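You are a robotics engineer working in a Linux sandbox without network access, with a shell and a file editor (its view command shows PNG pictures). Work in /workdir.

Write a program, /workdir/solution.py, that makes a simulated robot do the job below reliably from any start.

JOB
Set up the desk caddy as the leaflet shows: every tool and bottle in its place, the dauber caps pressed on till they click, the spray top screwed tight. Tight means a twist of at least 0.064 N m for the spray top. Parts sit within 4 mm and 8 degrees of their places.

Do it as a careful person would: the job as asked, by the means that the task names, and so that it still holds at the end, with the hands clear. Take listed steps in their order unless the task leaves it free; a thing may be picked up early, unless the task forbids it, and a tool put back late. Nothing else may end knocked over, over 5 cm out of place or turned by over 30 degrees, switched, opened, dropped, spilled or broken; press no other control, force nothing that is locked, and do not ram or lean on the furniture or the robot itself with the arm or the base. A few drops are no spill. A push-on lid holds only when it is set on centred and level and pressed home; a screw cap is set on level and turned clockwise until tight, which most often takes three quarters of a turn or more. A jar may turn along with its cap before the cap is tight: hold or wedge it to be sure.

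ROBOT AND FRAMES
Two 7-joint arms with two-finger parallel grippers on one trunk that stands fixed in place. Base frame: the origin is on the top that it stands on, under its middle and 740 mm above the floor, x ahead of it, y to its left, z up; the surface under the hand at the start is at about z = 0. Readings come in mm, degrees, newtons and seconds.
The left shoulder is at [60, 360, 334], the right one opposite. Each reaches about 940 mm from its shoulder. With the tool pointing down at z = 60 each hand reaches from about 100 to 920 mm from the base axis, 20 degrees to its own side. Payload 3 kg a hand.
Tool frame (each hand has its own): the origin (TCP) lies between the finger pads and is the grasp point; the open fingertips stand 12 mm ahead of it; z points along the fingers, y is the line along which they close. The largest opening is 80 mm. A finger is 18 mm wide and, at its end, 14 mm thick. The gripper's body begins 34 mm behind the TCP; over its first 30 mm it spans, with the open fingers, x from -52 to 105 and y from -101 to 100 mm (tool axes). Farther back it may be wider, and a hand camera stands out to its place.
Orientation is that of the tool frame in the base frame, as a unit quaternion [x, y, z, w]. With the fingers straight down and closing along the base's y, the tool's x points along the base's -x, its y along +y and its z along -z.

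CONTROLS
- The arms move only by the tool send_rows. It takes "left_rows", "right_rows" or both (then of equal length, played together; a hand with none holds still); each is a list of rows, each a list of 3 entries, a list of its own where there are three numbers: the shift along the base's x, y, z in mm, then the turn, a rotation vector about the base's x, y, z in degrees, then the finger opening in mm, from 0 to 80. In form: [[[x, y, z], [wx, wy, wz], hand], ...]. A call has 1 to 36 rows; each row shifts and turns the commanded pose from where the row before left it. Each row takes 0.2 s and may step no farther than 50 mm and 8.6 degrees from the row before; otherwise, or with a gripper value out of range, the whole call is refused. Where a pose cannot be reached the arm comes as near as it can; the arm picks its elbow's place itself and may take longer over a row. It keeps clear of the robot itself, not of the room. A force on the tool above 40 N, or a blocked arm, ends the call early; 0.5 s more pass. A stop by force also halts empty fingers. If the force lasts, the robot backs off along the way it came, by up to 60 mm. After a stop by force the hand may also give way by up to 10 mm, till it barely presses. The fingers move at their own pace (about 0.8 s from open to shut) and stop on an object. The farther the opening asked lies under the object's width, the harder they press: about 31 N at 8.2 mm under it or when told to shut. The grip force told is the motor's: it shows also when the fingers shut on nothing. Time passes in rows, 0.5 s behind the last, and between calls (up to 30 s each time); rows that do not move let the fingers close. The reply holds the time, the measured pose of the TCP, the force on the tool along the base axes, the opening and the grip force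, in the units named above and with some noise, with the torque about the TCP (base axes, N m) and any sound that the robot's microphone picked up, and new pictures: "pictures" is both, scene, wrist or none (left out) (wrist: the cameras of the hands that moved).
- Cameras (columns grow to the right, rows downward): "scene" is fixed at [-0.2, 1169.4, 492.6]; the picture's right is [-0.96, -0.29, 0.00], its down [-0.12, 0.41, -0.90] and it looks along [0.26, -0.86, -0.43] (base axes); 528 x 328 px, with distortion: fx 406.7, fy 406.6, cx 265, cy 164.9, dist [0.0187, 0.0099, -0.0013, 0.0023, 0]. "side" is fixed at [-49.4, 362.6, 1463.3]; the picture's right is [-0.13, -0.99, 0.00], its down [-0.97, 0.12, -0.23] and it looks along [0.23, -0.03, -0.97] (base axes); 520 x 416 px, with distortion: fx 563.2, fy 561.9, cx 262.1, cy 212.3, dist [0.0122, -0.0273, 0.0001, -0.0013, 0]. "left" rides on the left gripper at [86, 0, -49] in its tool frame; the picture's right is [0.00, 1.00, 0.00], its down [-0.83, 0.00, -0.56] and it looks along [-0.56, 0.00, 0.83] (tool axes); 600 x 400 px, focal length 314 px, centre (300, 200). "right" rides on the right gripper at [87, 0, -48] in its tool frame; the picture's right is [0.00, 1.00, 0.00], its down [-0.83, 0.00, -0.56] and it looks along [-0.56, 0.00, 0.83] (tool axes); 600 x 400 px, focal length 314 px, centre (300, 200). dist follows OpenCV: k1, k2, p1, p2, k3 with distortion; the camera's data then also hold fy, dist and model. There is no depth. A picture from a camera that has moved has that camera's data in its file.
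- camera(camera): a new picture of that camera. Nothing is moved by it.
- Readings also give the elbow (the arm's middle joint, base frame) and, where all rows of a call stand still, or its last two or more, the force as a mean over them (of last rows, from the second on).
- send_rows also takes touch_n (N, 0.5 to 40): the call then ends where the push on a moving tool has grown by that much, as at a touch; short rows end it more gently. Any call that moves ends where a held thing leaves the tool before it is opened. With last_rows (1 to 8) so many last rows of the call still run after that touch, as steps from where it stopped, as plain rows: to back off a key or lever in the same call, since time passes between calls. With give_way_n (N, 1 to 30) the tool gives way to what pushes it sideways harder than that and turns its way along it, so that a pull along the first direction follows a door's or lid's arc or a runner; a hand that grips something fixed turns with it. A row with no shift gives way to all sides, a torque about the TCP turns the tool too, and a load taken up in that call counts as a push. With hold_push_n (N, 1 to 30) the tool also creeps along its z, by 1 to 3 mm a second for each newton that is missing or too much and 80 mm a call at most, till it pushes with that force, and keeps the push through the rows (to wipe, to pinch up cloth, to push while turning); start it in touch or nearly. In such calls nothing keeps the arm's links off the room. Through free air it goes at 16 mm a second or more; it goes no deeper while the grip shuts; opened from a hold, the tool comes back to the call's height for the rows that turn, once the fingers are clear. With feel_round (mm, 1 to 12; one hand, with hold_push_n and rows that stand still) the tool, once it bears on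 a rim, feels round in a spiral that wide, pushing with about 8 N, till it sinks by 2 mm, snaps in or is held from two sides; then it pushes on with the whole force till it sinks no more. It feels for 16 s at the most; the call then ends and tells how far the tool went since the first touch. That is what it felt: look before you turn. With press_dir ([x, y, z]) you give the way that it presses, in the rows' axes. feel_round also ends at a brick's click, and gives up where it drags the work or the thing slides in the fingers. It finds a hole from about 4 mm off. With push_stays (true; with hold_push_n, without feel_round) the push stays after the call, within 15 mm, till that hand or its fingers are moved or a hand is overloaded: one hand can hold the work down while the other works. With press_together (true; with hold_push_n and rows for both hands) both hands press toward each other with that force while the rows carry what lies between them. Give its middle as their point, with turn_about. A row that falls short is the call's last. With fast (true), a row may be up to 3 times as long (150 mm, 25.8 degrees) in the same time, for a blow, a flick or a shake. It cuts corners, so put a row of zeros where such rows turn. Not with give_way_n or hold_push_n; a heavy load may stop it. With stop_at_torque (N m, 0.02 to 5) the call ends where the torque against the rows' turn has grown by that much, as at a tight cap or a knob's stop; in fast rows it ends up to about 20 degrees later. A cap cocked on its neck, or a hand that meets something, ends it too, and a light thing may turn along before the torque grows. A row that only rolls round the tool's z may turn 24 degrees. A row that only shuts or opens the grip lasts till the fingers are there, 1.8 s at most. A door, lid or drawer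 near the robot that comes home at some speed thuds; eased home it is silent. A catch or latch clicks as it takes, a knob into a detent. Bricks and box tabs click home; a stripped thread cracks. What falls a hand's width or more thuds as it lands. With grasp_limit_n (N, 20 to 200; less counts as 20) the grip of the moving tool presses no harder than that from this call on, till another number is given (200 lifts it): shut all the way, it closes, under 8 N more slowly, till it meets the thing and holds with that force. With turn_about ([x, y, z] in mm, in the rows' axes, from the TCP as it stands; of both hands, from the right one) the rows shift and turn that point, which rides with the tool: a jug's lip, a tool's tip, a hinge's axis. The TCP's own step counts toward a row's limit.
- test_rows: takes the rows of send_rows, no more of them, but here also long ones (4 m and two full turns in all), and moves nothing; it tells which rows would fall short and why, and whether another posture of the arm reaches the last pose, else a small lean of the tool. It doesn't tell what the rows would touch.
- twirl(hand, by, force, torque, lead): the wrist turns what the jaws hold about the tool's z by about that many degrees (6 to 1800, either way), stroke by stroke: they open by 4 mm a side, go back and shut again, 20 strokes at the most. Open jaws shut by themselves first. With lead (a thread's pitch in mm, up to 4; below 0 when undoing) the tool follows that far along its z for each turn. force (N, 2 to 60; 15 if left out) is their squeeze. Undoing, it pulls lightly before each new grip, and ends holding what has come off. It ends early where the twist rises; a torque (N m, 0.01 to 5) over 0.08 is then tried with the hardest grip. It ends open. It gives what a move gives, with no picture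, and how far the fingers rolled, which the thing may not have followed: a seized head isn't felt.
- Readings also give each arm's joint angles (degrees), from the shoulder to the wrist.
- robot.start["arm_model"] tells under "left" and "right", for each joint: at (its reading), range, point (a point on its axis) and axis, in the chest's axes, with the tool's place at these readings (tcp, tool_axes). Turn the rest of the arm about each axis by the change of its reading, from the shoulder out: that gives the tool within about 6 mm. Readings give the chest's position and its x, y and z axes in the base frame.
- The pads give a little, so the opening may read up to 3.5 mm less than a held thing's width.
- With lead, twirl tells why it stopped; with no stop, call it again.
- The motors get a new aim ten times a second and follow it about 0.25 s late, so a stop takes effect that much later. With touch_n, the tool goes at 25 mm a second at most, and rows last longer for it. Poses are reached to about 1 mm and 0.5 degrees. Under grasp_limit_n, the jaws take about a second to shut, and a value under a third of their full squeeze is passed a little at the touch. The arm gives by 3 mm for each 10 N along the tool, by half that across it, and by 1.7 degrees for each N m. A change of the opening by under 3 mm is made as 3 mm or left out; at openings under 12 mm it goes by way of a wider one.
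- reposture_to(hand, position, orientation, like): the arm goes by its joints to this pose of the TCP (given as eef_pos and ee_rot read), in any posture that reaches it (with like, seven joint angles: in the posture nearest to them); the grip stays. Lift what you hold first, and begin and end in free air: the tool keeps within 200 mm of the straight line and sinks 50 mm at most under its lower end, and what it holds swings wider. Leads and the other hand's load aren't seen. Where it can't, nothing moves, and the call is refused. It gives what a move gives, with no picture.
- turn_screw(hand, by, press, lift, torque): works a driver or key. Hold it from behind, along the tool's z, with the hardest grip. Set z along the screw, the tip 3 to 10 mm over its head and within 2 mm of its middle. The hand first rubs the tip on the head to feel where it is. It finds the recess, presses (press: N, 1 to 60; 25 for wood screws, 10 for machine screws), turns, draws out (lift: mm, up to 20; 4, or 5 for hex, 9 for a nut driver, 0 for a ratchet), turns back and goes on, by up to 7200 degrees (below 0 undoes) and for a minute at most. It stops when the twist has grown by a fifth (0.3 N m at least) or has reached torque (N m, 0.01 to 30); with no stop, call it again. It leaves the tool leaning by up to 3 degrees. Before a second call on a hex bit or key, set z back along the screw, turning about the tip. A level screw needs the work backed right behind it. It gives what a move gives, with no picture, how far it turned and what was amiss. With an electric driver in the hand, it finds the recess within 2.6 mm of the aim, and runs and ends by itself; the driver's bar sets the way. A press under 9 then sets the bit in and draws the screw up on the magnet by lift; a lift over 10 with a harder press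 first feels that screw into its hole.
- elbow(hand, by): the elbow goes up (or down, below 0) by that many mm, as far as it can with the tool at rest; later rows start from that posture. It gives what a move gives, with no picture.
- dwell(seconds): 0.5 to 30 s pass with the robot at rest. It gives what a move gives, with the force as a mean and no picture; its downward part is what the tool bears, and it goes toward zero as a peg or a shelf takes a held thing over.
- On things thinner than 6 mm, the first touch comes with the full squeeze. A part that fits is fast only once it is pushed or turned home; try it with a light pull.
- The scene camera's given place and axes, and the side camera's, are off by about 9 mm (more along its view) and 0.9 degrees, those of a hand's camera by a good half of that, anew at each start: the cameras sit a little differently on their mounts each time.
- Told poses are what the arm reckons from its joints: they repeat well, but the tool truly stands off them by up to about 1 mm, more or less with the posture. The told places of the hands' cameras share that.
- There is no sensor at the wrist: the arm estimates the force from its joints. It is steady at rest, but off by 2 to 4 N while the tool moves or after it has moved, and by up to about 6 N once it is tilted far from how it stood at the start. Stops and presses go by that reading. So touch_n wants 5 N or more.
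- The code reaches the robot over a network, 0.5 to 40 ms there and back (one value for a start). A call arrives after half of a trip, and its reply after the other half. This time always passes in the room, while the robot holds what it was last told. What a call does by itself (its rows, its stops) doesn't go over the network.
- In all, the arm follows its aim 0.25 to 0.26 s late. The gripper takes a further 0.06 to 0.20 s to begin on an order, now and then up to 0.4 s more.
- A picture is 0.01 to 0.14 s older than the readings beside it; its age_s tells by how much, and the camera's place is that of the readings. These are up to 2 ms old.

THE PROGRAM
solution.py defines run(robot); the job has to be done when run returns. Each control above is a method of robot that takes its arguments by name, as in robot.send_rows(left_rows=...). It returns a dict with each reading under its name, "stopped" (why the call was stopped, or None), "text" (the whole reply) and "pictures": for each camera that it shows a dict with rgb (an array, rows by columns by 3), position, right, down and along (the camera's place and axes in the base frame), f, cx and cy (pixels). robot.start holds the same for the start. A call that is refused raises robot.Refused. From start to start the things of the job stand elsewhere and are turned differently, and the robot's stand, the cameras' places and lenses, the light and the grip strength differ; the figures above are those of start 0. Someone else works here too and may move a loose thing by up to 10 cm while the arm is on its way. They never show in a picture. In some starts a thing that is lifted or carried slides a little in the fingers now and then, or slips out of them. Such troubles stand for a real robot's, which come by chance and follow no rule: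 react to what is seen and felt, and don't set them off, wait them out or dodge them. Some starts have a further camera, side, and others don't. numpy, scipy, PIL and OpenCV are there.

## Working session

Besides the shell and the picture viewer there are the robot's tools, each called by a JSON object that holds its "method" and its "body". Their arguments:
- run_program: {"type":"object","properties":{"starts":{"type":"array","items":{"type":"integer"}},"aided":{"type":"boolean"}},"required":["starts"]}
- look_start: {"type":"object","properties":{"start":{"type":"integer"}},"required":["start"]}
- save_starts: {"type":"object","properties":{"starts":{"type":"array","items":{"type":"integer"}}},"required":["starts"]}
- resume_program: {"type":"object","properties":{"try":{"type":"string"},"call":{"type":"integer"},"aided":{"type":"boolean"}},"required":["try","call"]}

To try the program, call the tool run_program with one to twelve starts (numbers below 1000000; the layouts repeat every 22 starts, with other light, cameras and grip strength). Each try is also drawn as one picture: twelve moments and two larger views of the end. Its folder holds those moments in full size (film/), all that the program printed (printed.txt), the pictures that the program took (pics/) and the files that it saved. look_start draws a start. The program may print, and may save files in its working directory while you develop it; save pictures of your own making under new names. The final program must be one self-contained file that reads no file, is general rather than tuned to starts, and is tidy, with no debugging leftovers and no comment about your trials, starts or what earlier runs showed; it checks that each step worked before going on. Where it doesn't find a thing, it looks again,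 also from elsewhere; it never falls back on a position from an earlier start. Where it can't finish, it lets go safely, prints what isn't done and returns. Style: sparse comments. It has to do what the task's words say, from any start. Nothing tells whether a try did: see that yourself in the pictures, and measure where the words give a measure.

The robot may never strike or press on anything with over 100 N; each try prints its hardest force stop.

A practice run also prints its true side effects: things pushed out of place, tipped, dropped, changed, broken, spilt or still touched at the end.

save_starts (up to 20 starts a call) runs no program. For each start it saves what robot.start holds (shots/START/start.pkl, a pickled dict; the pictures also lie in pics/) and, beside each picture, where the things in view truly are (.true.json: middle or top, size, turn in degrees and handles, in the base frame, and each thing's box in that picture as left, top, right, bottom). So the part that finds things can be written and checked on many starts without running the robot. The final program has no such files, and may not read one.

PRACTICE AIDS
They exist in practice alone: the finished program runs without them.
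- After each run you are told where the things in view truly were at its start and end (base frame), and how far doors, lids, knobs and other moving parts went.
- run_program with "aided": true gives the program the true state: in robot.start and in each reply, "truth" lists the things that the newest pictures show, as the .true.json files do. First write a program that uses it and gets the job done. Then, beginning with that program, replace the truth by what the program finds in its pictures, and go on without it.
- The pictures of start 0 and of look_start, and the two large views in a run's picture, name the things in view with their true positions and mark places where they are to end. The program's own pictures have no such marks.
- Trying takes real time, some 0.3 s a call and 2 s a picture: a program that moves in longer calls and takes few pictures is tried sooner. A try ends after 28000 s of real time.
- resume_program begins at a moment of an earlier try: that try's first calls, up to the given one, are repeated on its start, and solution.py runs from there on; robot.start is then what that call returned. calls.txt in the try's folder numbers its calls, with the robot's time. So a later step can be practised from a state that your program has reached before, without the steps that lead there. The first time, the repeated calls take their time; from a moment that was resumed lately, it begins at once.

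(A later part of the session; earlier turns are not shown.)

```bash
cd /workdir && cat src/40_world.py
```

```text
# ---------------------------------------------------------------- world

CELL, COARSE = 2.0, 5
GRID_LOW, GRID_SIZE = np.array([-400.0, -1100.0]), np.array([650, 1100])
DESK = np.array([-40.0, -850.0]), np.array([720.0, 900.0])


def cells(points):
    return tuple(np.moveaxis(np.clip((points[..., :2] - GRID_LOW) / CELL, 0, GRID_SIZE - 1).astype(int), -1, 0))


def widen(heights, mm):
    n = int(round(mm / CELL))
    square = int(round(0.41 * n))
    heights = cv2.dilate(heights, np.ones((2 * square + 1,) * 2, np.uint8))
    return cv2.dilate(heights, cv2.getStructuringElement(cv2.MORPH_CROSS, (3, 3)), iterations=n - square)


def stamp(heights, points):
    np.maximum.at(heights, cells(points), points[:, 2].astype(np.float32))


class Relief:
    """The height of whatever stands on the desk. What is clear of it stays clear when it is lifted."""

    def __init__(self, heights):
        self.widened = {0: heights}

    def height(self, points, margin=0):
        if margin not in self.widened:
            self.widened[margin] = widen(self.widened[0], margin)
        return self.widened[margin][cells(points)]

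    def hides(self, points, eye):
        path = points[:, None] + unit(eye - points)[:, None] * np.arange(3, 200, 2.5)[:, None]
        nearer = norm(path - points[:, None]) < norm(eye - points)[:, None]
        return (nearer & (path[..., 2] < self.height(path) - 1.5)).any(1)


def by_handle(pose, views):
    """The cup's pose, turned to where its handle shows."""
    views = [view.without(pose(SHAPES["cup"].parts[0].corners.reshape(-1, 3)), edge=1) for view in views]
    yaws = np.arange(0, 360, 3.0)
    score = match(HANDLE, np.tile(pose.p, (len(yaws), 1)), pose.R @ rz(yaws), views)
    best = score.argmax() if score.max() > max(score[0], 0.05) + 0.1 else 0
    return pose @ flat_pose(0, 0, 0, yaws[best])


class Thing:
    def __init__(self, name):
        self.name, self.kind = name, "cap" if name in CAPS else name
        self.shape = SHAPES[self.kind]
        self.pose = self.host = self.last_place = None
        self.fast = self.doubted = False
        self.balks = 0

    @property
    def centre(self):
        return self.pose(self.shape.centre)

    @property
    def seated(self):
        return self.host is not None and self.name in SEATS and self.host.name == SEATS[self.name].host


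class World:
    def __init__(self, shoulders):
        self.things = {name: Thing(name) for name in ("caddy", "leaflet", *STANDS, *SEATS)}
        self.wall = 630.0
        self.robot = np.zeros(GRID_SIZE, np.float32)
        stamp(self.robot, SHAPES["mast"].points)
        for shoulder in shoulders:
            stamp(self.robot, SHAPES["pedestal"].points + shoulder * (1, 1, 0))
        self.clutter = np.full(GRID_SIZE, 280, np.float32)
        self.bulk = np.zeros(GRID_SIZE, bool)

    def __getitem__(self, name):
        return self.things[name]

    def riders(self, host):
        direct = [thing for thing in self.things.values() if thing.host is host]
        return direct + [rider for thing in direct for rider in self.riders(thing)]

    def move(self, thing, pose):
        """Gives a thing a new pose; whatever stands in it goes along."""
        for rider in self.riders(thing):
            rider.pose = pose @ thing.pose.inv() @ rider.pose
        thing.pose = pose

    def place(self, thing, pose):
        """Notes a thing that has turned up somewhere new."""
        if thing.name in SEATS or thing.pose is None:
            self.lose(thing, pose.p)
        else:
            self.move(thing, pose)
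        thing.pose, thing.doubted, thing.fast = pose, False, False
        self.explain_clutter(thing)

    def lose(self, thing, near):
        for lost in (*self.riders(thing), thing):
            lost.pose, lost.host, lost.last_place, lost.doubted = None, None, near, False

    def seat(self, thing):
        """Where a thing belongs, once its host is in place too."""
        host = self[SEATS[thing.name].host]
        return (self.seat(host) if host.name in SEATS and not host.seated else host.pose) @ SEATS[thing.name].place

    def relief(self, *without, clutter=True, as_seated=()):
        heights = self.robot.copy()
        if clutter:
            heights = np.maximum(heights, self.clutter)
            heights[int((self.wall - GRID_LOW[0]) / CELL):] = 2000
        for thing in self.things.values():
            if thing in as_seated:
                stamp(heights, self.seat(thing)(thing.shape.points))
            elif thing.pose is not None and thing not in without:
                stamp(heights, thing.pose(thing.shape.points))
        return Relief(heights)

    def map_clutter(self, views):
        """Outlines, from the bare desk that shows around it, all that is neither desk nor a known thing."""
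        step, levels = CELL * COARSE, np.arange(0, 290, 20.0)
        size = GRID_SIZE // COARSE
        floor = np.dstack([*np.meshgrid(*(GRID_LOW[k] + step * (np.arange(size[k]) + 0.5) for k in (0, 1)), indexing="ij"),
                           np.zeros(size)])
        voxels = floor[:, :, None] + levels[:, None] * UP
        free = np.zeros(voxels.shape[:3], bool)
        for view in views:
            bare = cv2.erode((LIKENESS[view.code, 0] > 0.5).astype(np.uint8), np.ones((3, 3), np.uint8))
            uv, depth = view.project(voxels)
            free |= (view.sample(bare, uv) > 0) & (depth > 0)
        known = self.relief(clutter=False).height(floor, 16) > 0
        strange = cv2.morphologyEx((~free[..., 0] & ~known).astype(np.uint8), cv2.MORPH_OPEN, np.ones((2, 2), np.uint8),
                                   anchor=(0, 0))
        strange[floor[..., 0] < DESK[0][0]] = 0
        heights = strange * np.minimum(np.cumprod(~free, 2).sum(2) * 20 + 10, 280)
        bulk = cv2.morphologyEx(strange, cv2.MORPH_OPEN, np.ones((9, 9), np.uint8))
        self.clutter, bulk = (np.kron(v, np.ones((COARSE, COARSE))).astype(np.float32) for v in (heights, bulk))
        self.clutter, self.bulk = widen(self.clutter, 6), widen(bulk, 8) > 0

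    def explain_clutter(self, thing):
        """Takes a thing that has been found out of the clutter."""
        footprint = np.zeros(GRID_SIZE, np.float32)
        footprint[cells(thing.pose(thing.shape.points))] = 1
        self.clutter[(widen(footprint, 40) > 0) & ~self.bulk] = 0

    def likeness(self, thing, pose, views, relief):
        """How far the thing's colours show where it would be seen, and how much of it would be seen."""
        P, N, C = thing.shape.skin
        total = weight = 0.0
        for view in views:
            eye = view.pose.p
            ray = unit(pose.inv()(eye) - P)
            uv, depth = view.project(pose(P))
            code = view.codes(uv)
            k = np.flatnonzero(((ray * N).sum(1) > 0.2) & (code != BLIND) & (depth > 10))
            path = P[k, None] + ray[k, None] * np.geomspace(2, 2 * thing.shape.reach, 10)[:, None]
            k = k[~thing.shape.holds(path).any(1) & ~relief.hides(pose(P[k]), eye)]
            total, weight = total + LENIENT[code[k], C[k]].sum(), weight + len(k)
        return total / max(weight, 1), weight / len(P)

    def settle(self, thing, pose, views, relief, slack=3.0):
        """Fits a thing that rests on a level floor; gives its pose and how sure it is."""
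        turning = thing.shape.order > 0 or pose.tilt() > 20
        if thing.kind == "cup" and pose.tilt() < 20:
            pose = by_handle(fit(thing.shape, pose, views, (slack, slack, 0, 0, 0, 0), slack=slack)[0], views)
        sigma = (slack, slack, 0.3, 0.1, 0.1, 60 * slack / thing.shape.reach * turning)
        fitted, support = fit(thing.shape, pose, views, sigma, hidden=relief.hides, slack=slack)
        R = rz(twist(fitted.R @ pose.R.T)) @ pose.R
        level = Pose(fitted(thing.shape.centre) - R @ thing.shape.centre, R).at_height(pose.p[2])
        return level, support * self.likeness(thing, fitted, views, relief)[0]

    def find(self, thing, views, area=DESK, rests=None, shape=None):
        """The likeliest place of a thing that nothing else is known to take up, and how sure it is."""
        shape = shape or thing.shape
        relief = self.relief(thing, *self.riders(thing), clutter=False)
        rests = rests or [shape.resting(shape.rests[0])]
        floor = max(rest(shape.corners)[:, 2].min() for rest in rests)

        def allowed(points):
            borne = (relief.height(points) < floor + 4) & (relief.height(points, 20) > floor - 4)
            return borne & ~(self.bulk[cells(points)] & (shape.reach < 150))

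        best = None, 0.0
        for score, pose in search(shape, views, *area, rests, allowed)[:4]:
            skin = pose(shape.skin[0])
            if np.mean(skin[:, 2] < relief.height(skin) - 3) < 0.15 and score > 0.15:
                model = copy.copy(thing)
                model.shape = shape
                pose, sure = self.settle(model, pose, views, relief, max(4.0, shape.reach / 12))
                if np.sqrt(sure * score) > best[1]:
                    best = pose, np.sqrt(sure * score)
        return best
```

```bash
cd /workdir && cat src/50_arm.py src/70_pilot.py
```

```text
# ---------------------------------------------------------------- arms

# Boxes in the tool's frame; a finger's y counts outward from its pad.
FINGER = np.array([((-9, 0, -4), (9, 14.5, 12)), ((-10, 0, -12), (10, 18, -4)), ((-10, 0, -20), (10, 22, -12)),
                   ((-11, 2, -34), (11, 27, -20))], float)
PALM = np.array([((-21, -102, -50), (21, 102, -34)), ((-26, -102, -75), (26, 102, -50)),
                 ((-32, -102, -105), (32, 102, -75)), ((-52, -18, -86), (-20, 18, -42)),
                 ((82, -16, -54), (99, 16, -46)), ((72, -16, -64), (106, 16, -54)), ((72, -16, -88), (111, 16, -64)),
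                 ((20, -8, -100), (75, 8, -60))], float)
FINGER_OUTLINE = np.array([(side * x, y, z) for side in (-1, 1) for x, y, z in (
    (9, 0, 12), (9, 14, 12), (9, 0, -6), (11, 20, -6), (12, 4, -30), (15, 60, -34))], float)
EYE = Pose((86, 0, -49), ry(-34.2))

Station = namedtuple("Station", "cost tool posture strain")
Grip = namedtuple("Grip", "pose width opening cost")


class Setback(Exception):
    """A step that didn't go as planned."""


class Impasse(Setback):
    """A step that won't go better if it is tried again."""


class Dropped(Setback):
    def __init__(self, arm):
        super().__init__(f"it slipped out of the {arm.name} hand")
        self.arm = arm


def finger_boxes(opening):
    one = FINGER + (0, opening / 2, 0)
    return np.vstack([one, np.sort(one * (1, -1, 1), axis=1)])


def within(boxes, points, margin):
    points = points[..., None, :]
    return ((points > boxes[:, 0] - margin) & (points < boxes[:, 1] + margin)).all(-1).any(-1)


def box_cloud(boxes, step):
    clouds = []
    for low, high in boxes:
        axes = [np.linspace(a, b, int(np.ceil((b - a) / step)) + 1) for a, b in zip(low, high)]
        grid = np.stack(np.meshgrid(*axes), -1).reshape(-1, 3)
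        clouds.append(grid[((grid == low) | (grid == high)).any(1)])
    cloud = np.vstack(clouds)
    return cloud[~within(boxes, cloud, -0.5)].astype(np.float32)


@cache
def finger_cloud(opening):
    return box_cloud(finger_boxes(opening), 9)


PALM_CLOUD = box_cloud(PALM, 14)


def grip_at(shape, pose, width, cost):
    """A grip whose opening also lets the fingers rise past a round thing's head."""
    body = shape.parts[0]
    head = 0 if shape.order else 2 * body.half[body.z > pose.p[2]].max(initial=0)
    return Grip(pose, width, min(80, 2 * round(max(width + 10, head + 5, 16) / 2)), cost)


def backed(tool, by):
    return tool.shifted(-by * tool.R[:, 2])


class Arm:
    def __init__(self, name, robot, readings):
        self.name, self.robot, self.readings = name, robot, readings
        self.chain = Chain(robot.start["arm_model"][name], np.array(robot.start["chest position"]))
        self.camera, self.opening = Camera(), 80.0
        self.held = self.hold = self.taken = None
        self.heard = ""
        self.side = np.sign(self.chain.shoulder[1])
        self.berth, self.far_berth = (self.station_towards(bearing * self.side) for bearing in (70, 150))

    def station_towards(self, bearing):
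        tool = Pose(self.chain.shoulder * (1, 1, 0) + rz(bearing) @ (420, 0, 380), tool_axes(bearing))
        return Station(0.0, tool, self.chain.postures(tool.p[None], tool.R[None])[0][0, 0], 0.0)

    def reading(self, name):
        return np.array(self.readings[f"{self.name}_{name}"], float)

    @property
    def pose(self):
        return Pose(self.reading("eef_pos"), Rotation.from_quat(self.reading("ee_rot")).as_matrix())

    @property
    def posture(self):
        return self.reading("joint angles")

    @property
    def width(self):
        return float(self.reading("width"))

    def at(self, station):
        return norm(self.pose.p - station.tool.p) < 30

    @property
    def parked(self):
        return self.at(self.berth) or self.at(self.far_berth)

    def load(self):
        """Points over what it holds, in the tool's frame."""
        return self.hold(self.held.shape.points[::25]) if self.held else np.zeros((0, 3))

    def cloud(self, opening=None):
        """Points over the hand and its load, with the fingers as they are and at this opening."""
        widths = {round(self.width), round(self.width if opening is None else opening)}
        return np.vstack([PALM_CLOUD, *map(finger_cloud, widths), self.load()]).astype(np.float32)

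    def screens(self):
        """The corners of each box that the hand is made of."""
        boxes = np.vstack([PALM, finger_boxes(self.width)])
        return [self.pose(list(product(*box.T))) for box in boxes]

    def sees(self, point):
        x, y, z = (self.pose @ EYE).inv()(point)
        return abs(x) < 0.55 * z and abs(y) < 0.85 * z

    def call(self, control, **arguments):
        reply = getattr(self.robot, control)(**arguments)
        self.readings.update(reply)
        self.heard += str(reply.get("heard", ""))
        if self.held:
            self.held.pose = self.pose @ self.hold
        return reply

    def rows(self, start, pose, mm, degrees=8.0):
        n = steps_between(start, pose, mm, degrees)
        return [[((pose.p - start.p) / n).tolist(), (rotvec(pose.R @ start.R.T) / n).tolist(), self.opening]] * n

    def still(self, count):
        return [[[0, 0, 0], [0, 0, 0], self.opening]] * count

    def send(self, rows, pictures=None, **options):
        for first in range(0, len(rows), 36):
            wanted = {"pictures": pictures} if pictures and first + 36 >= len(rows) else {}
            reply = self.call("send_rows", **{f"{self.name}_rows": rows[first:first + 36]}, **wanted, **options)
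            if reply["stopped"]:
                break
        self.mind_load(reply)
        return reply

    def mind_load(self, reply):
        if self.held and "left the tool" in (reply["stopped"] or ""):
            raise Dropped(self)

    def can_glide(self, *path):
        rows = [row for a, b in zip([self.pose, *path], path) for row in self.rows(a, b, 900, 90)]
        return "fall short" not in self.robot.test_rows(**{f"{self.name}_rows": rows})["text"]

    def glide(self, *path, mm=40.0, opening=None, look=False):
        """Moves through free air, with a new opening after the first leg; gives the camera's view there if asked."""
        rows = []
        for a, b in zip([self.pose, *path], path):
            rows += self.rows(a, b, mm)
            self.opening = self.opening if opening is None else opening
        reply = self.send(rows + self.still(2 * look), "wrist" if look else None)
        if reply["stopped"]:
            raise Setback(reply["stopped"].split(";")[0])
        if path and norm(self.pose.p - path[-1].p) > 8:
            raise Setback(f"the {self.name} hand fell short")
        return self.view(reply) if look else None

    def look(self):
        return self.glide(look=True)

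    def view(self, reply):
        fingers = [self.pose((FINGER_OUTLINE + (0, self.width / 2, 0)) * (1, side, 1)) for side in (-1, 1)]
        view = View(reply["pictures"][self.name], self.camera, fingers)
        view.tool = self.pose
        return view

    def feel(self, *legs, force=8.0):
        """Goes to each (pose, mm a row) till it touches something; tells whether it did."""
        starts = [self.pose, *(pose for pose, _ in legs)]
        rows = [row for start, (pose, mm) in zip(starts, legs) for row in self.rows(start, pose, mm, 2)]
        return bool(self.send(rows + self.still(1), touch_n=force)["stopped"])

    def push(self, rows, force, **options):
        return self.send(rows, hold_push_n=force, press_dir=[0, 0, -1], **options)

    def set_fingers(self, opening):
        self.opening = float(np.clip(opening, 0, 80))
        self.send(self.still(1))

    def grasp(self, thing, hold, width):
        """Shuts the fingers on a thing that should be at this pose in the tool's frame."""
        self.set_fingers(0)
        if not width - 5 < self.width < width + 4:
            raise Setback(f"the {self.name} hand shut to {self.width:.0f} mm, not {width:.0f}")
        level = rz(heading(self.pose.R[:, 1]) - 90)
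        self.held, self.hold, self.taken = thing, hold, (hold, Pose(R=self.pose.R.T @ level))
        self.heard, thing.host = "", None

    def grip(self):
        return grip_at(self.held.shape, self.hold.inv(), self.width + 0.5, 0.0)

    def ease(self):
        """Takes the push off the tool."""
        force = self.reading("contact_force")[2]
        if force > 5:
            self.send([[[0, 0, 0.2 * (force - 2)], [0, 0, 0], self.opening]] * 2)

    def let_go(self, opening):
        self.held = None
        self.set_fingers(opening)

    def swing(self, tool, posture):
        try:
            reply = self.call("reposture_to", hand=self.name, position=tool.p.tolist(), like=posture.tolist(),
                              orientation=Rotation.from_matrix(tool.R).as_quat().tolist())
        except self.robot.Refused:
            return False
        self.mind_load(reply)
        if reply["stopped"]:
            raise Setback(reply["stopped"].split(";")[0])
        return True
# ---------------------------------------------------------------- getting about

class Pilot:
    def __init__(self, planner):
        self.planner = planner

    def park(self, arm, far=False):
        if not arm.parked:
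            self.travel(arm, [arm.berth], alone=False)
        berth = arm.far_berth if far else arm.berth
        if (far or arm.at(arm.berth)) and abs(arm.posture - berth.posture).max() > 15:
            arm.swing(berth.tool, berth.posture)

    def make_way(self, arm, stations, relief):
        other, q = self.planner.other(arm), np.array([station.posture for station in stations[:2]])
        near, far = (self.planner.strain(arm, q, relief, berth.posture) for berth in (other.berth, other.far_berth))
        self.park(other, far=(near > far + 0.3).any())

    def travel(self, arm, stations, hover=0.0, opening=None, alone=True):
        """Takes the hand to hover over the best of these stations that it finds a way to, and gives that station."""
        if alone and stations:
            self.make_way(arm, stations, BARE)
        if arm.at(arm.far_berth):
            arm.swing(arm.berth.tool, arm.berth.posture)
        for attempt in range(5):
            routes = self.planner.routes(arm, stations, hover, opening, attempt > 0)[:8]
            route = next((route for route in routes
                          if arm.can_glide(*route.rise, *([] if route.swings else [route.station.tool]))), None)
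            if route:
                arm.glide(*route.rise, opening=opening)
                if not route.swings:
                    return route.station
                if all(arm.swing(*stop) for stop in route.swings) and arm.can_glide(*route.sink, route.station.tool):
                    arm.glide(*route.sink, opening=opening)
                    return route.station
            failed = [route.station] if route else stations[:3]
            self.planner.barred += [(arm, station.tool) for station in failed]
            stations = [station for station in stations if not any(station is bad for bad in failed)] or stations
        raise Setback(f"the {arm.name} hand finds no way there")
```

```bash
cd /workdir && cat src/60_plan.py
```

```text
# ---------------------------------------------------------------- planning

Route = namedtuple("Route", "cost station rise swings sink")
Pick = namedtuple("Pick", "cost arm grip stations")

TOOLS = (*CUP_HOLES, "ruler", "creaser")
# heights at which a thing may be gripped, the best first, and headings of the hand
HOLDS = {
    **{name: ((55, 63, 48), (0,)) for name in DAUBERS},
    "spritz bottle": ((51, 57, 80, 75, 42), (0,)), "mister": ((66, 76, 54), (0,)), "scrubber": ((46, 39), (0,)),
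    "dome brush": ((38,), (0,)), "cap": ((14, 9.5), (0,)), "spray top": ((13.5, 8), (0,)),
    "cup": ((62, 52), (0, 180, 20, -20, 160, 200, 40, -40, 140, 220)), "divider": ((68, 56), (0,)),
    "glue pen": ((88, 94, 102, 108, 60, 45), (0,)), "detail brush": ((88, 94, 102, 60, 45), (0,)),
    "mop brush": ((88, 94, 104, 116, 70, 50), (0,)), "ruler": ((80, 60, 120, 134, 42, 24), (90, 270, 0, 180)),
    "creaser": ((80, 60, 100, 106, 42, 24), (90, 270, 0, 180)),
}
# how far from upright a thing rights itself when it is let go
RIGHTING = {"spray top": 28, "cap": 28}
REST_COST, LAY_COST, PASS_COST = 12.0, 34.0, 9.0
MEETING_GAP, HOVER = 120, 24
BARE = Relief(np.zeros(GRID_SIZE, np.float32))


def make_grip(shape, pose, cost=0.0, firm=True):
    """The grip with the tool at this pose in the thing's frame, or None if the hand doesn't fit round it there."""
    points = pose.inv()(shape.points[::3])
    x, y, z = abs(points[:, 0]), abs(points[:, 1]), points[:, 2]
    pads = (x < 9) & (z > -6) & (z < 12)
    if not pads.any() or within(PALM, points[z < -30], 3).any():
        return None
    width = 2 * y[pads].max()
    touched = shape.points[::3][pads & (2 * y > width - 1.2)]
    if firm and (np.ptp(touched[:, 2]) < 4 or (2 * y[(x < 11) & (z < 0)] > width + 2).any()):
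        return None
    return grip_at(shape, pose, width, cost)


@cache
def grips_of(kind):
    shape, (heights, spins) = SHAPES[kind], HOLDS[kind]
    shifts = [(0, 0, 0), (0, 4, 1), (0, 8, 3)]
    if shape.height < 40:
        shifts += [(aside, back, price + 4) for _, back, price in shifts for aside in (-5, 5)]
    grips = []
    for (rank, height), spin, lean in product(enumerate(heights), spins, np.arange(-90, 91, 7.5)):
        for aside, back, price in shifts + [(0, 11, 8)] * int(abs(lean) == 90):
            pose = Pose(UP * height, tool_axes(spin, lean)).nudged((aside, 0, -back, 0, 0, 0))
            price += rank / 3 + abs(lean) / (60 if kind in TOOLS else 18) + 1.5 * bool(lean % 15) + (spin % 90 > 0)
            grips.append(make_grip(shape, pose, price))
    if shape.height < 40:
        grips += [make_grip(shape, Pose(shape.centre, tool_axes(0, 90) @ rz(roll)).nudged((0, 0, -5, 0, 0, 0)), 10, False)
                  for roll in (90, -90)]
    return sorted(filter(None, grips), key=lambda grip: grip.cost)


def spins_of(thing):
    """The turns about its own axis that leave a thing as it was."""
    return rz(np.arange(0, 360, 15.0 if thing.shape.order == 0 else 180.0 if thing.kind == "divider" else 360.0))


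def levelled(thing, pose):
    """The same pose, with a round thing spun so that its x lies level."""
    if thing.shape.order or pose.tilt() < 20:
        return pose
    return Pose(pose.p, rz(heading(pose.R[:, 2]) + 90) @ rx(pose.tilt()))


def hover_over(thing, pose, grip):
    """How far the hand has to rise from a grip for its fingertips to be above the thing."""
    return float(np.clip(pose(thing.shape.corners)[:, 2].max() + 20 - pose(grip.pose.p)[2], 20, 60))


def ball_gaps(a, b, mine, theirs):
    gaps = norm(a[:, mine, None] - b[:, None, theirs]) - BALL_RADII[mine, None] - BALL_RADII[theirs]
    return gaps.min((1, 2))


def hands_fit(one, other):
    """Whether two hands can have these grips at once, and come and go."""
    if not -0.75 < one.pose.R[:, 2] @ other.pose.R[:, 2] < 0.55:
        return False
    for a, b in ((one, other), (other, one)):
        cloud = (a.pose.inv() @ b.pose)(np.vstack([PALM_CLOUD, finger_cloud(b.opening)])[::2])
        if within(np.vstack([PALM, finger_boxes(a.opening)]), cloud, 14).any():
            return False
    return True


class Planner:
    def __init__(self, world, arms):
        self.world, self.arms = world, arms
        self.barred = []

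    def other(self, arm):
        return next(other for other in self.arms if other is not arm)

    def free_arms(self):
        return [arm for arm in self.arms if not arm.held]

    def room(self, p, R, opening, relief):
        """The price of the narrowest gap between the hand at each pose and what stands around."""
        cost, k = np.full(len(p), np.inf), np.flatnonzero(R[:, 2, 2] < 0.1)
        axes, origin = R.transpose(0, 2, 1).astype(np.float32), p[:, None].astype(np.float32)
        for margin, price in ((2, 8), (4, 3), (8, 1), (14, 0)):
            for cloud, side, above in ((finger_cloud(opening), margin, 0.4 + margin / 20), (PALM_CLOUD, margin + 4, margin + 2)):
                points = cloud @ axes[k] + origin[k]
                k = k[(points[..., 2] - relief.height(points, side) > above).all(1)]
            cost[k] = price
        return cost

    def strain(self, arm, q, relief, beside=None, hands_meet=False):
        """The price of each posture for being near a joint's end, the robot or the room."""
        other = self.other(arm)
        balls = arm.chain.balls(q)
        fore, every = BALL_LINKS >= 5, BALL_LINKS >= 0
        gap = ball_gaps(balls, balls, fore, BALL_LINKS <= 2)
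        for theirs in other.chain.balls(np.atleast_2d(other.far_berth.posture if beside is None else beside))[:, None]:
            gap = np.minimum(gap, ball_gaps(balls, theirs, (BALL_LINKS >= 3) & ~IN_HAND, every) - 12)
            gap = np.minimum(gap, ball_gaps(balls, theirs, IN_HAND, ~IN_HAND if hands_meet else every) - 10)
        for size, margin in ((BALL_RADII < 50, 54), (BALL_RADII >= 50, 66)):
            k = size & (BALL_LINKS >= 4) & ~IN_HAND
            gap = np.minimum(gap, (balls[:, k, 2] - 0.9 * BALL_RADII[k] - relief.height(balls[:, k], margin)).min(1))
        slack = arm.chain.slack(q)
        cost = np.maximum(0, 20 - slack) / 6 + np.maximum(0, 40 - gap) / 12 + abs(q[:, 2]) / 150
        return np.where((slack > 2) & (gap > 5), cost, np.inf)

    def stations(self, arm, p, R, opening, relief, rise, cost=0.0, beside=None):
        """Those of the tool's poses that the arm can take and rise from, by their index, the best first."""
        cost = cost + self.room(p, R, opening, relief)
        for barred_arm, tool in self.barred:
            cost[(barred_arm is arm) & (norm(p - tool.p) < 8) & ((R * tool.R).sum((1, 2)) > 2.96)] = np.inf
        k = np.flatnonzero(np.isfinite(cost) & (norm(p - 150 * R[:, :, 2] - arm.chain.shoulder) < 830))
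        if not len(k):
            return {}
        q, ok = arm.chain.postures(p[k], R[k])
        k, q = np.repeat(k, ok.sum(1)), q[ok]
        if not len(k):
            return {}
        high, ok = arm.chain.solve(q, p[k] + rise * UP, R[k], 5)
        strain = np.maximum(*(self.strain(arm, v, relief, beside) for v in (q, high))) + np.where(ok, 0, np.inf)
        best = {}
        for i in np.argsort(cost[k] + strain):
            if np.isfinite(strain[i]):
                best.setdefault(k[i], Station(cost[k[i]] + strain[i], Pose(p[k[i]], R[k[i]]), q[i], strain[i]))
        return best

    def stations_for(self, arm, thing, pose, grip, relief, rise, level=False):
        R = pose.R @ spins_of(thing)
        p, R = pose.p + R @ grip.pose.p, R @ grip.pose.R
        cost = np.where(abs(R[:, 2, 1]) > 0.3, np.inf, 6 * abs(R[:, 2, 1])) if level else 0.0
        return list(self.stations(arm, p, R, grip.opening, relief, rise, cost).values())

    def viewpoints(self, arm, target, distances, taken=(), beside=None):
        """Stations from which the hand's camera looks at a point, unlike the views already taken.

        beside: postures of the other arm, the first of which must not hide the point."""
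        yaw, lean, far = (v.ravel() for v in np.meshgrid(np.arange(0, 360, 30.0), (34.0, 17.0, 0.0, -17.0), distances))
        R = tool_axes(yaw, lean)
        ray = R @ EYE.R[:, 2]
        eye = target - far[:, None] * ray
        cost = abs(lean - (34 if beside is None else -17)) / 25 + (far - distances[0]) / 60
        for view in taken:
            cost += 6 * np.exp(-(norm(ray - unit(target - view.pose.p)) / 0.55) ** 2)
        relief = self.world.relief(self.other(arm).held)
        cost += 6 * np.array([relief.hides(target[None] + 15 * UP, e)[0] for e in eye])
        if beside is not None:
            offsets = self.other(arm).chain.balls(beside[:1])[0] - target
            along = np.clip(-ray @ offsets.T, 0, far[:, None])
            gap = (norm(offsets + along[..., None] * ray[:, None]) - BALL_RADII).min(1)
            cost += np.where(gap > 0, np.maximum(0, 40 - gap) / 10, np.inf)
        relief = Relief(relief.widened[0] + 25)
        return list(self.stations(arm, eye - R @ EYE.p, R, 80, relief, 10, cost, beside).values())

    def press_points(self, arm, top):
        """Stations with the shut fingertips on a point."""
        yaw, lean = (v.ravel() for v in np.meshgrid(np.arange(0, 360, 15.0), (0.0, 15.0, -15.0, 30.0, -30.0)))
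        R = tool_axes(yaw, lean)
        p = top - np.einsum("nij,nj->ni", R, np.c_[-9 * np.sign(lean), 0 * lean, 12 + 0 * lean])
        return list(self.stations(arm, p + 3 * UP, R, 0, self.world.relief(), 20, abs(lean) / 4).values())

    def push_points(self, arm, thing, shift):
        """Stations with the shut fingertips behind a thing, from which they can push it along by this shift."""
        way, points = unit(shift), thing.pose(thing.shape.corners)
        spin, lean = (v.ravel() for v in np.meshgrid(np.arange(0, 360, 30.0), np.arange(-45, 46, 15.0)))
        R = tool_axes(heading(way) + spin, lean)
        tips = finger_cloud(0) @ R.transpose(0, 2, 1)
        z = points[:, 2].min() + 2.5 - tips[..., 2].min(1)
        ahead = np.where(tips[..., 2] + z[:, None] < points[:, 2].max() + 3, tips @ way, -np.inf).max(1)
        rear = thing.centre + way * (((points - thing.centre) @ way).min() - 7)
        p = (rear - ahead[:, None] * way - 8 * R[:, :, 2]) * (1, 1, 0) + z[:, None] * UP
        p -= way * np.maximum(0, -8 * R[:, :, 2] @ way)[:, None]
        others, cost = self.world.relief(thing), abs(lean) / 15 + 2.0 * (spin % 90 > 0)
        cost += np.max([self.room(p + share * shift, R, 0, others) for share in (0.25, 0.5, 0.75)], 0)
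        ends = self.stations(arm, p + shift, R, 0, others, 40, cost)
        cost = np.array([ends[k].cost if k in ends else np.inf for k in range(len(p))])
        return list(self.stations(arm, p, R, 0, self.world.relief(), 40, cost).values())

    def meeting(self, giver, grip, taken, back):
        """Stations in the air for a hand-over, each that far back along its fingers, or None."""
        taker, relief = self.other(giver), self.world.relief(giver.held)
        a, b = grip.pose.R[:, 2], taken.pose.R[:, 2]
        own = np.c_[unit(np.cross(a + b, a - b)), unit(b - a), unit(a + b)]
        u = DICE.uniform(-1, 1, (240, 6))
        R = rz(90 * (giver.side - 1) + 50 * u[:, 0]) @ ry(60 * u[:, 1]) @ rx(25 * u[:, 2]) @ DOWN @ own.T
        p = (430, 0, 290) + (90, 130, 90) * u[:, 3:] - R @ (grip.pose.p + taken.pose.p) / 2
        load = giver.held.shape.points[::60] @ R.transpose(0, 2, 1) + p[:, None]
        cost = np.where((load[..., 2] > relief.height(load, 24) + 50).all(1), u[:, 5], np.inf)
        ends = []
        for arm, tool in ((giver, grip.pose), (taker, taken.pose)):
            ends.append(self.stations(arm, p + R @ tool.p, R @ tool.R, 80, relief, 10, cost))
            cost = np.where(np.isin(np.arange(len(p)), list(ends[0])), 0, np.inf)
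        for k in sorted(ends[1], key=lambda k: ends[0][k].cost + ends[1][k].cost)[:20]:
            pair = []
            for arm, mine, theirs in ((giver, ends[0][k], ends[1][k]), (taker, ends[1][k], ends[0][k])):
                tool = backed(mine.tool, back)
                q, ok = arm.chain.solve(mine.posture[None], tool.p[None], tool.R[None], 8)
                strain = self.strain(arm, np.vstack([mine.posture, q]), relief, theirs.posture, True).max()
                if ok[0] and strain < 4 and not any(x is arm and norm(t.p - tool.p) < 8 for x, t in self.barred):
                    pair.append(Station(0.0, tool, q[0], 0.0))
            if len(pair) == 2:
                return pair
        return None

    def low_routes(self, arm, stations, hover, cloud, relief):
        """Ways by rows, no higher than need be."""
        start, share = arm.pose, np.linspace(0, 1, 13)
        routes, paths = [], []
        for station in stations:
            goal = station.tool
            short = twist(goal.R @ start.R.T)
            for sweep in (short, short - 360 * np.sign(short)):
                if abs(sweep) > 300:
                    continue
                R = rz(sweep * share) @ rotmat(share[:, None] * rotvec(rz(-sweep) @ goal.R @ start.R.T)) @ start.R
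                around = cloud @ R.transpose(0, 2, 1)
                for bulge in (0, 90, 200, -90):
                    p = start.p + share[:, None] * (goal.raised(hover).p - start.p)
                    p[:, 0] += bulge * np.sin(np.pi * share)
                    needs = [((relief.height(around + p[:, None], margin) - around[..., 2]).max() + 22, price)
                             for margin, price in ((24, 0), (8, 2), (4, 5))]
                    price, cruise = min((price + need / 60, need) for need, price in needs)
                    if cruise < 480:
                        p[:, 2] = np.maximum(p[:, 2], cruise)
                        cost = station.cost - station.strain + price + abs(sweep) / 150 + abs(bulge) / 120
                        across = [Pose(*pose) for pose in zip(p, R)]
                        routes.append(Route(cost, station, [across[0], *across, across[-1], goal.raised(hover)], (), ()))
                        paths.append([start.towards(across[0], 0.5), *across,
                                      *(across[-1].towards(goal, s) for s in (0.35, 0.7, 1))])
        if not routes:
            return []
        q, strain = np.tile(arm.posture, (len(routes), 1)), []
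        for poses in zip(*paths):
            q, ok = arm.chain.solve(q, np.array([a.p for a in poses]), np.array([a.R for a in poses]), 4)
            strain.append(self.strain(arm, q, relief, self.other(arm).posture) + np.where(ok, 0, np.inf))
        strain = 0.7 * strain[-1] + 0.3 * np.max(strain, 0)
        return [route._replace(cost=route.cost + s) for route, s in zip(routes, strain) if np.isfinite(s)]

    def clear_swings(self, arm, a, b, cloud, relief, level):
        """Which of the straight ways by the joints, from the postures a to b, keep clear and keep the load so level."""
        a, b = np.broadcast_arrays(np.atleast_2d(a), np.atleast_2d(b))
        k, up = np.arange(len(a)), arm.pose.R[2]
        for share in np.arange(1, 23) * 14 % 23 / 23:
            if len(k):
                q = a[k] + share * (b - a)[k]
                p, R = arm.chain.tool(q)
                points = cloud @ R.transpose(0, 2, 1) + p[:, None]
                clear = (points[..., 2] - relief.height(points, 24) > 40).all(1) & (R[:, 2] @ up > level)
                k = k[clear & np.isfinite(self.strain(arm, q, relief, self.other(arm).posture))]
        return np.isin(np.arange(len(a)), k)

    def perches(self, arm, pose, posture, cloud, relief):
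        """Poses high above this one, or above and aside, that the arm gets to in a straight line."""
        outward = unit((pose.p - arm.chain.shoulder) * (1, 1, 0))
        heights = np.unique(np.maximum(pose.p[2], (170, 240, 300, 360, 420)))
        asides = [out * outward for out in (0, 70, 150, -90)] + [rz(way) @ outward * 200 for way in (45, -45, 0)]
        p = np.array([pose.at_height(z).p + aside for z in heights for aside in asides])
        R, q, ok = np.tile(pose.R, (len(p), 1, 1)), np.tile(posture, (len(p), 1)), True
        for share in (0.1, 0.2, 0.35, 0.5, 0.75, 1):
            at = pose.p + share * (p - pose.p)
            q, reached = arm.chain.solve(q, at, R, 4)
            points = (cloud @ pose.R.T)[None] + at[:, None]
            clear = (points[..., 2] > relief.height(points, 8) + 8).all(1) | (norm((p - pose.p)[:, :2]) < 1)
            ok &= reached & clear & np.isfinite(self.strain(arm, q, relief, self.other(arm).posture))
        ok |= norm(p - pose.p) < 1
        first = {p[k, 2]: k for k in np.flatnonzero(ok)[::-1]}
        return [(Pose(p[k], pose.R), q[k]) for k in first.values()]

    def swings(self, arm, a, b, cloud, relief, level, roundabout):
        """Postures by way of which the arm gets from one to another, or None."""
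        def clear(one, other):
            return self.clear_swings(arm, one, other, cloud, relief, level)

        if not roundabout:
            return [b] if clear(a, b)[0] else None
        u = DICE.random((2, 160, 1))
        vias = a + (1.2 * u[0] - 0.1) * (b - a)
        raised = vias * (1, 0, 0, 0, 0, 0, 1) + (0, -20, 0, 135, 0, 65, 0) + np.outer(vias[:, 2], (0.7, 0, 0, 0, 0, 0, 0))
        vias += np.sqrt(u[1]) * (raised - vias) + DICE.normal(0, 10, vias.shape)
        vias = vias[arm.chain.slack(vias) > 8]
        first, last = vias[clear(a, vias)], vias[clear(vias, b)]
        ways = [[via, b] for via in first[clear(first, b)]]
        if not ways and len(first) and len(last):
            first, last = DICE.choice(first, 200), DICE.choice(last, 200)
            ways = [[one, other, b] for one, other, ok in zip(first, last, clear(first, last)) if ok]
        return min(ways, key=lambda way: norm(np.diff([a, *way], axis=0)).sum(), default=None)

    def high_route(self, arm, station, hover, cloud, relief, roundabout):
        """A way by the joints, above everything, which ends in the station's own posture."""
        ends = [self.perches(arm, arm.pose, arm.posture, cloud, relief),
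                self.perches(arm, station.tool.raised(hover), station.posture, cloud, relief)]
        pairs = sorted(product(*ends), key=lambda pair: sum(abs(pose.p[2] - 250) for pose, _ in pair))
        level = min(0.6, station.tool.R[2] @ arm.pose.R[2] - 0.3) if arm.held else -2
        for (rise, a), (sink, b) in pairs[::-max(1, len(pairs) // 3)] if roundabout else pairs:
            way = self.swings(arm, a, b, cloud, relief, level, roundabout)
            if way:
                stops = [stop for leg in pairwise([a, *way]) for stop in arm.chain.hops(*leg)]
                cost = station.cost + (10 if arm.held else 4) + len(stops)
                return Route(cost, station, [rise], stops, [sink, station.tool.raised(hover)])
        return None

    def routes(self, arm, stations, hover, opening, roundabout=False):
        relief, cloud, now = self.world.relief(arm.held), arm.cloud(opening)[::2], arm.pose.R
        near = sorted(stations, key=lambda s: s.cost + norm(rotvec(s.tool.R @ now.T)) / 120)[:5]
        routes = self.low_routes(arm, near, hover, cloud, relief)
        for station in stations[:3]:
            if station.cost + 5 < min((route.cost for route in routes), default=np.inf) or roundabout:
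                route = None if roundabout else self.high_route(arm, station, hover, cloud, relief, False)
                routes += filter(None, [route or self.high_route(arm, station, hover, cloud, relief, True)])
        return sorted(routes, key=lambda route: route.cost)


class Errand:
    """The ways of bringing one thing to its seat: straight, from hand to hand, or with a rest on the desk.

    Without a seat, the thing only goes to a free spot."""

    def __init__(self, planner, thing, seat=None, relief=None):
        self.planner, self.thing, self.seat = planner, thing, seat
        self.relief = relief or planner.world.relief(thing)
        self.grips = grips_of(thing.kind)
        self.known = {}

    def recall(self, key, work):
            self.known[key] = work()

    def seatings(self, arm, grip):
        askew = grip.pose.R[2, 2] > -0.98 or norm(grip.pose.p[:2]) > 3
        if not self.seat or (self.thing.kind == "spray top" and askew):
            return []
        return self.recall((arm.name, grip), lambda: self.planner.stations_for(
            arm, self.thing, self.seat, grip, self.relief, SEATS[self.thing.name].depth + HOVER))

    def seating_cost(self, arm, grip):
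        stations = self.seatings(arm, grip)
        return stations[0].cost if stations else np.inf

    def takers(self, arm, relayed=False):
        """The grips that this arm can take the thing over with, to seat it or to hand it back, with their cost."""
        def priced():
            if relayed:
                grips = [grip for grip in self.grips if grip.cost < 3.6 and abs(grip.pose.R[2, 2]) < 0.1]
                costs = [self.passing_cost(arm, grip, False) for grip in grips]
            else:
                grips = [grip for grip in self.grips if grip.cost < 5.5]
                costs = [self.seating_cost(arm, grip) for grip in grips]
            pairs = [(grip.cost + cost, grip) for grip, cost in zip(grips, costs) if np.isfinite(cost)]
            return sorted(pairs, key=lambda pair: pair[0])[:60]

        return self.recall((arm.name, relayed), priced)

    def passes(self, arm, grip, relays=True):
        """Grips for the other hand to take the thing over with, the best first."""
        for relayed in (False, True)[:1 + relays] if self.seat and self.thing.kind in TOOLS else ():
            for (cost, taker), spin in product(self.takers(self.planner.other(arm), relayed), spins_of(self.thing)[::3]):
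                turned = taker._replace(pose=Pose(R=spin) @ taker.pose)
                if hands_fit(grip, turned):
                    yield cost + PASS_COST, turned

    def passing_cost(self, arm, grip, relays=True):
        return next(self.passes(arm, grip, relays), (np.inf,))[0]

    def rest_poses(self):
        """Poses over the origin in which the thing may be put down, with their cost and the pose that it ends in."""
        shape, slant = self.thing.shape, RIGHTING.get(self.thing.kind, 0)
        poses = [(REST_COST if tilt == 0 else LAY_COST, shape.resting(tilt), shape.resting(tilt)) for tilt in shape.rests]
        poses += [(REST_COST + tilt / 10, shape.resting(tilt), shape.resting(0)) for tilt in (slant / 2, slant) if slant]
        if self.thing.kind == "divider":
            return []
        return sorted(poses, key=lambda pose: pose[0])

    def rest_choices(self, grip):
        choices = []
        for cost, pose, end in self.rest_poses():
            R = pose.R @ spins_of(self.thing)
            p, R = pose.p + R @ grip.pose.p, R @ grip.pose.R
            room = self.planner.room(p, R, grip.opening, BARE) + np.where(abs(R[:, 2, 1]) > 0.3, np.inf, 0)
            if np.isfinite(room).any():
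                choices.append((cost + room.min(), pose, end))
        return sorted(choices, key=lambda choice: choice[0])

    def resting_cost(self, grip):
        return min((choice[0] for choice in self.rest_choices(grip)), default=np.inf)

    def freedom(self):
        """How far each cell of the desk is from the nearest other thing."""
        return cv2.distanceTransform((self.relief.widened[0] == 0).astype(np.uint8), cv2.DIST_L2, 3) * CELL

    def free_spots(self):
        """Places on the desk with room around them, the best first."""
        spots = np.mgrid[160:560:20, -600:800:20, 0:1].reshape(3, -1).T.astype(float)
        room = self.freedom()[cells(spots)] - self.thing.shape.reach
        way = norm(spots - self.thing.centre * (1, 1, 0)) + norm(spots - self.planner.world["caddy"].pose.p)
        cost = np.where(room > 20, np.maximum(0, 110 - room) / 10 + way / 300, np.inf)
        while np.isfinite(cost).any():
            spot = spots[cost.argmin()]
            yield spot
            cost[norm(spots - spot) < 70] = np.inf

    def rest(self, arm, grip):
        """Stations for putting the thing down so that it can go on from there, with its pose then, or None."""
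        options = []
        for (_, pose, end), spot in product(self.rest_choices(grip)[:2], islice(self.free_spots(), 10)):
            for yaw in (0,) if pose.tilt() < 1 and not self.thing.shape.order else range(0, 360, 45):
                at = flat_pose(*spot, yaw)
                stations = self.planner.stations_for(arm, self.thing, at @ pose, grip, self.relief, 40, True)
                if stations:
                    options.append((stations[0].cost + len(options) / 6, stations, at @ pose, at @ end))
            if len(options) > 30:
                break
        best = np.inf, None
        for cost, stations, pose, end in sorted(options, key=lambda option: option[0])[:12]:
            if cost + 2 < best[0]:
                cost += min(self.pick(end, end.tilt() > 20).cost, 200) if self.seat else 0
                best = min(best, (cost, (stations, pose)), key=lambda option: option[0])
        return best[1]

    def pick_stations(self, arm, pose, grip):
        return self.planner.stations_for(arm, self.thing, pose, grip, self.relief, hover_over(self.thing, pose, grip), True)

    def pick(self, supposed=None, relays=True):
        """The arm, the grip and the stations with which the best whole way begins, from its pose or a supposed one."""
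        pose = levelled(self.thing, supposed or self.thing.pose)
        best, options = Pick(np.inf, None, None, []), []
        for grip, arm in product(self.grips, self.planner.arms if supposed else self.planner.free_arms()):
            cost = grip.cost + 0.7 * arm.parked
            stations = self.pick_stations(arm, pose, grip) if cost < best.cost - 1 else None
            if stations:
                options.append(Pick(cost + stations[0].cost, arm, grip, stations))
                onward = self.seating_cost(arm, grip) if self.seat else self.resting_cost(grip) - REST_COST
                best = min(best, options[-1]._replace(cost=options[-1].cost + onward), key=lambda pick: pick.cost)
        for option in sorted(options, key=lambda pick: pick.cost)[:60] if relays and self.seat else ():
            if option.cost + PASS_COST + 3 < best.cost:
                onward = min(self.resting_cost(option.grip), self.passing_cost(option.arm, option.grip))
                best = min(best, option._replace(cost=option.cost + onward), key=lambda pick: pick.cost)
        return best

    def within_reach(self):
        pose = levelled(self.thing, self.thing.pose)
        return any(self.pick_stations(arm, pose, grip) for grip, arm in product(self.grips, self.planner.arms))

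    def shove(self):
        """An arm, its stations and the shift that push the thing to where a hand gets at it, or None."""
        thing, free, options = self.thing, self.freedom(), []
        points = thing.pose(thing.shape.points[::10])
        for way, length in product(rz(np.arange(0, 360, 15.0))[:, :, 0], (40, 80, 120)):
            swept = points + way * np.linspace(8, length + 15, 12)[:, None, None]
            if (swept[..., 2] > self.relief.height(swept) - 1.5).all():
                rolls = norm(np.cross(way, thing.pose.R[:, 2])) * (thing.pose.tilt() > 20 and not thing.shape.order)
                options.append((4 * rolls + length / 40 - min(free[cells(swept[-1])].min(), 60) / 15, length * way))
        for (_, shift), arm in product(sorted(options, key=lambda option: option[0]), self.planner.free_arms()):
            stations = self.planner.push_points(arm, thing, shift)
            if stations and self.pick(thing.pose.shifted(shift - 7 * unit(shift))).arm:
                return arm, stations, shift
        return None
```

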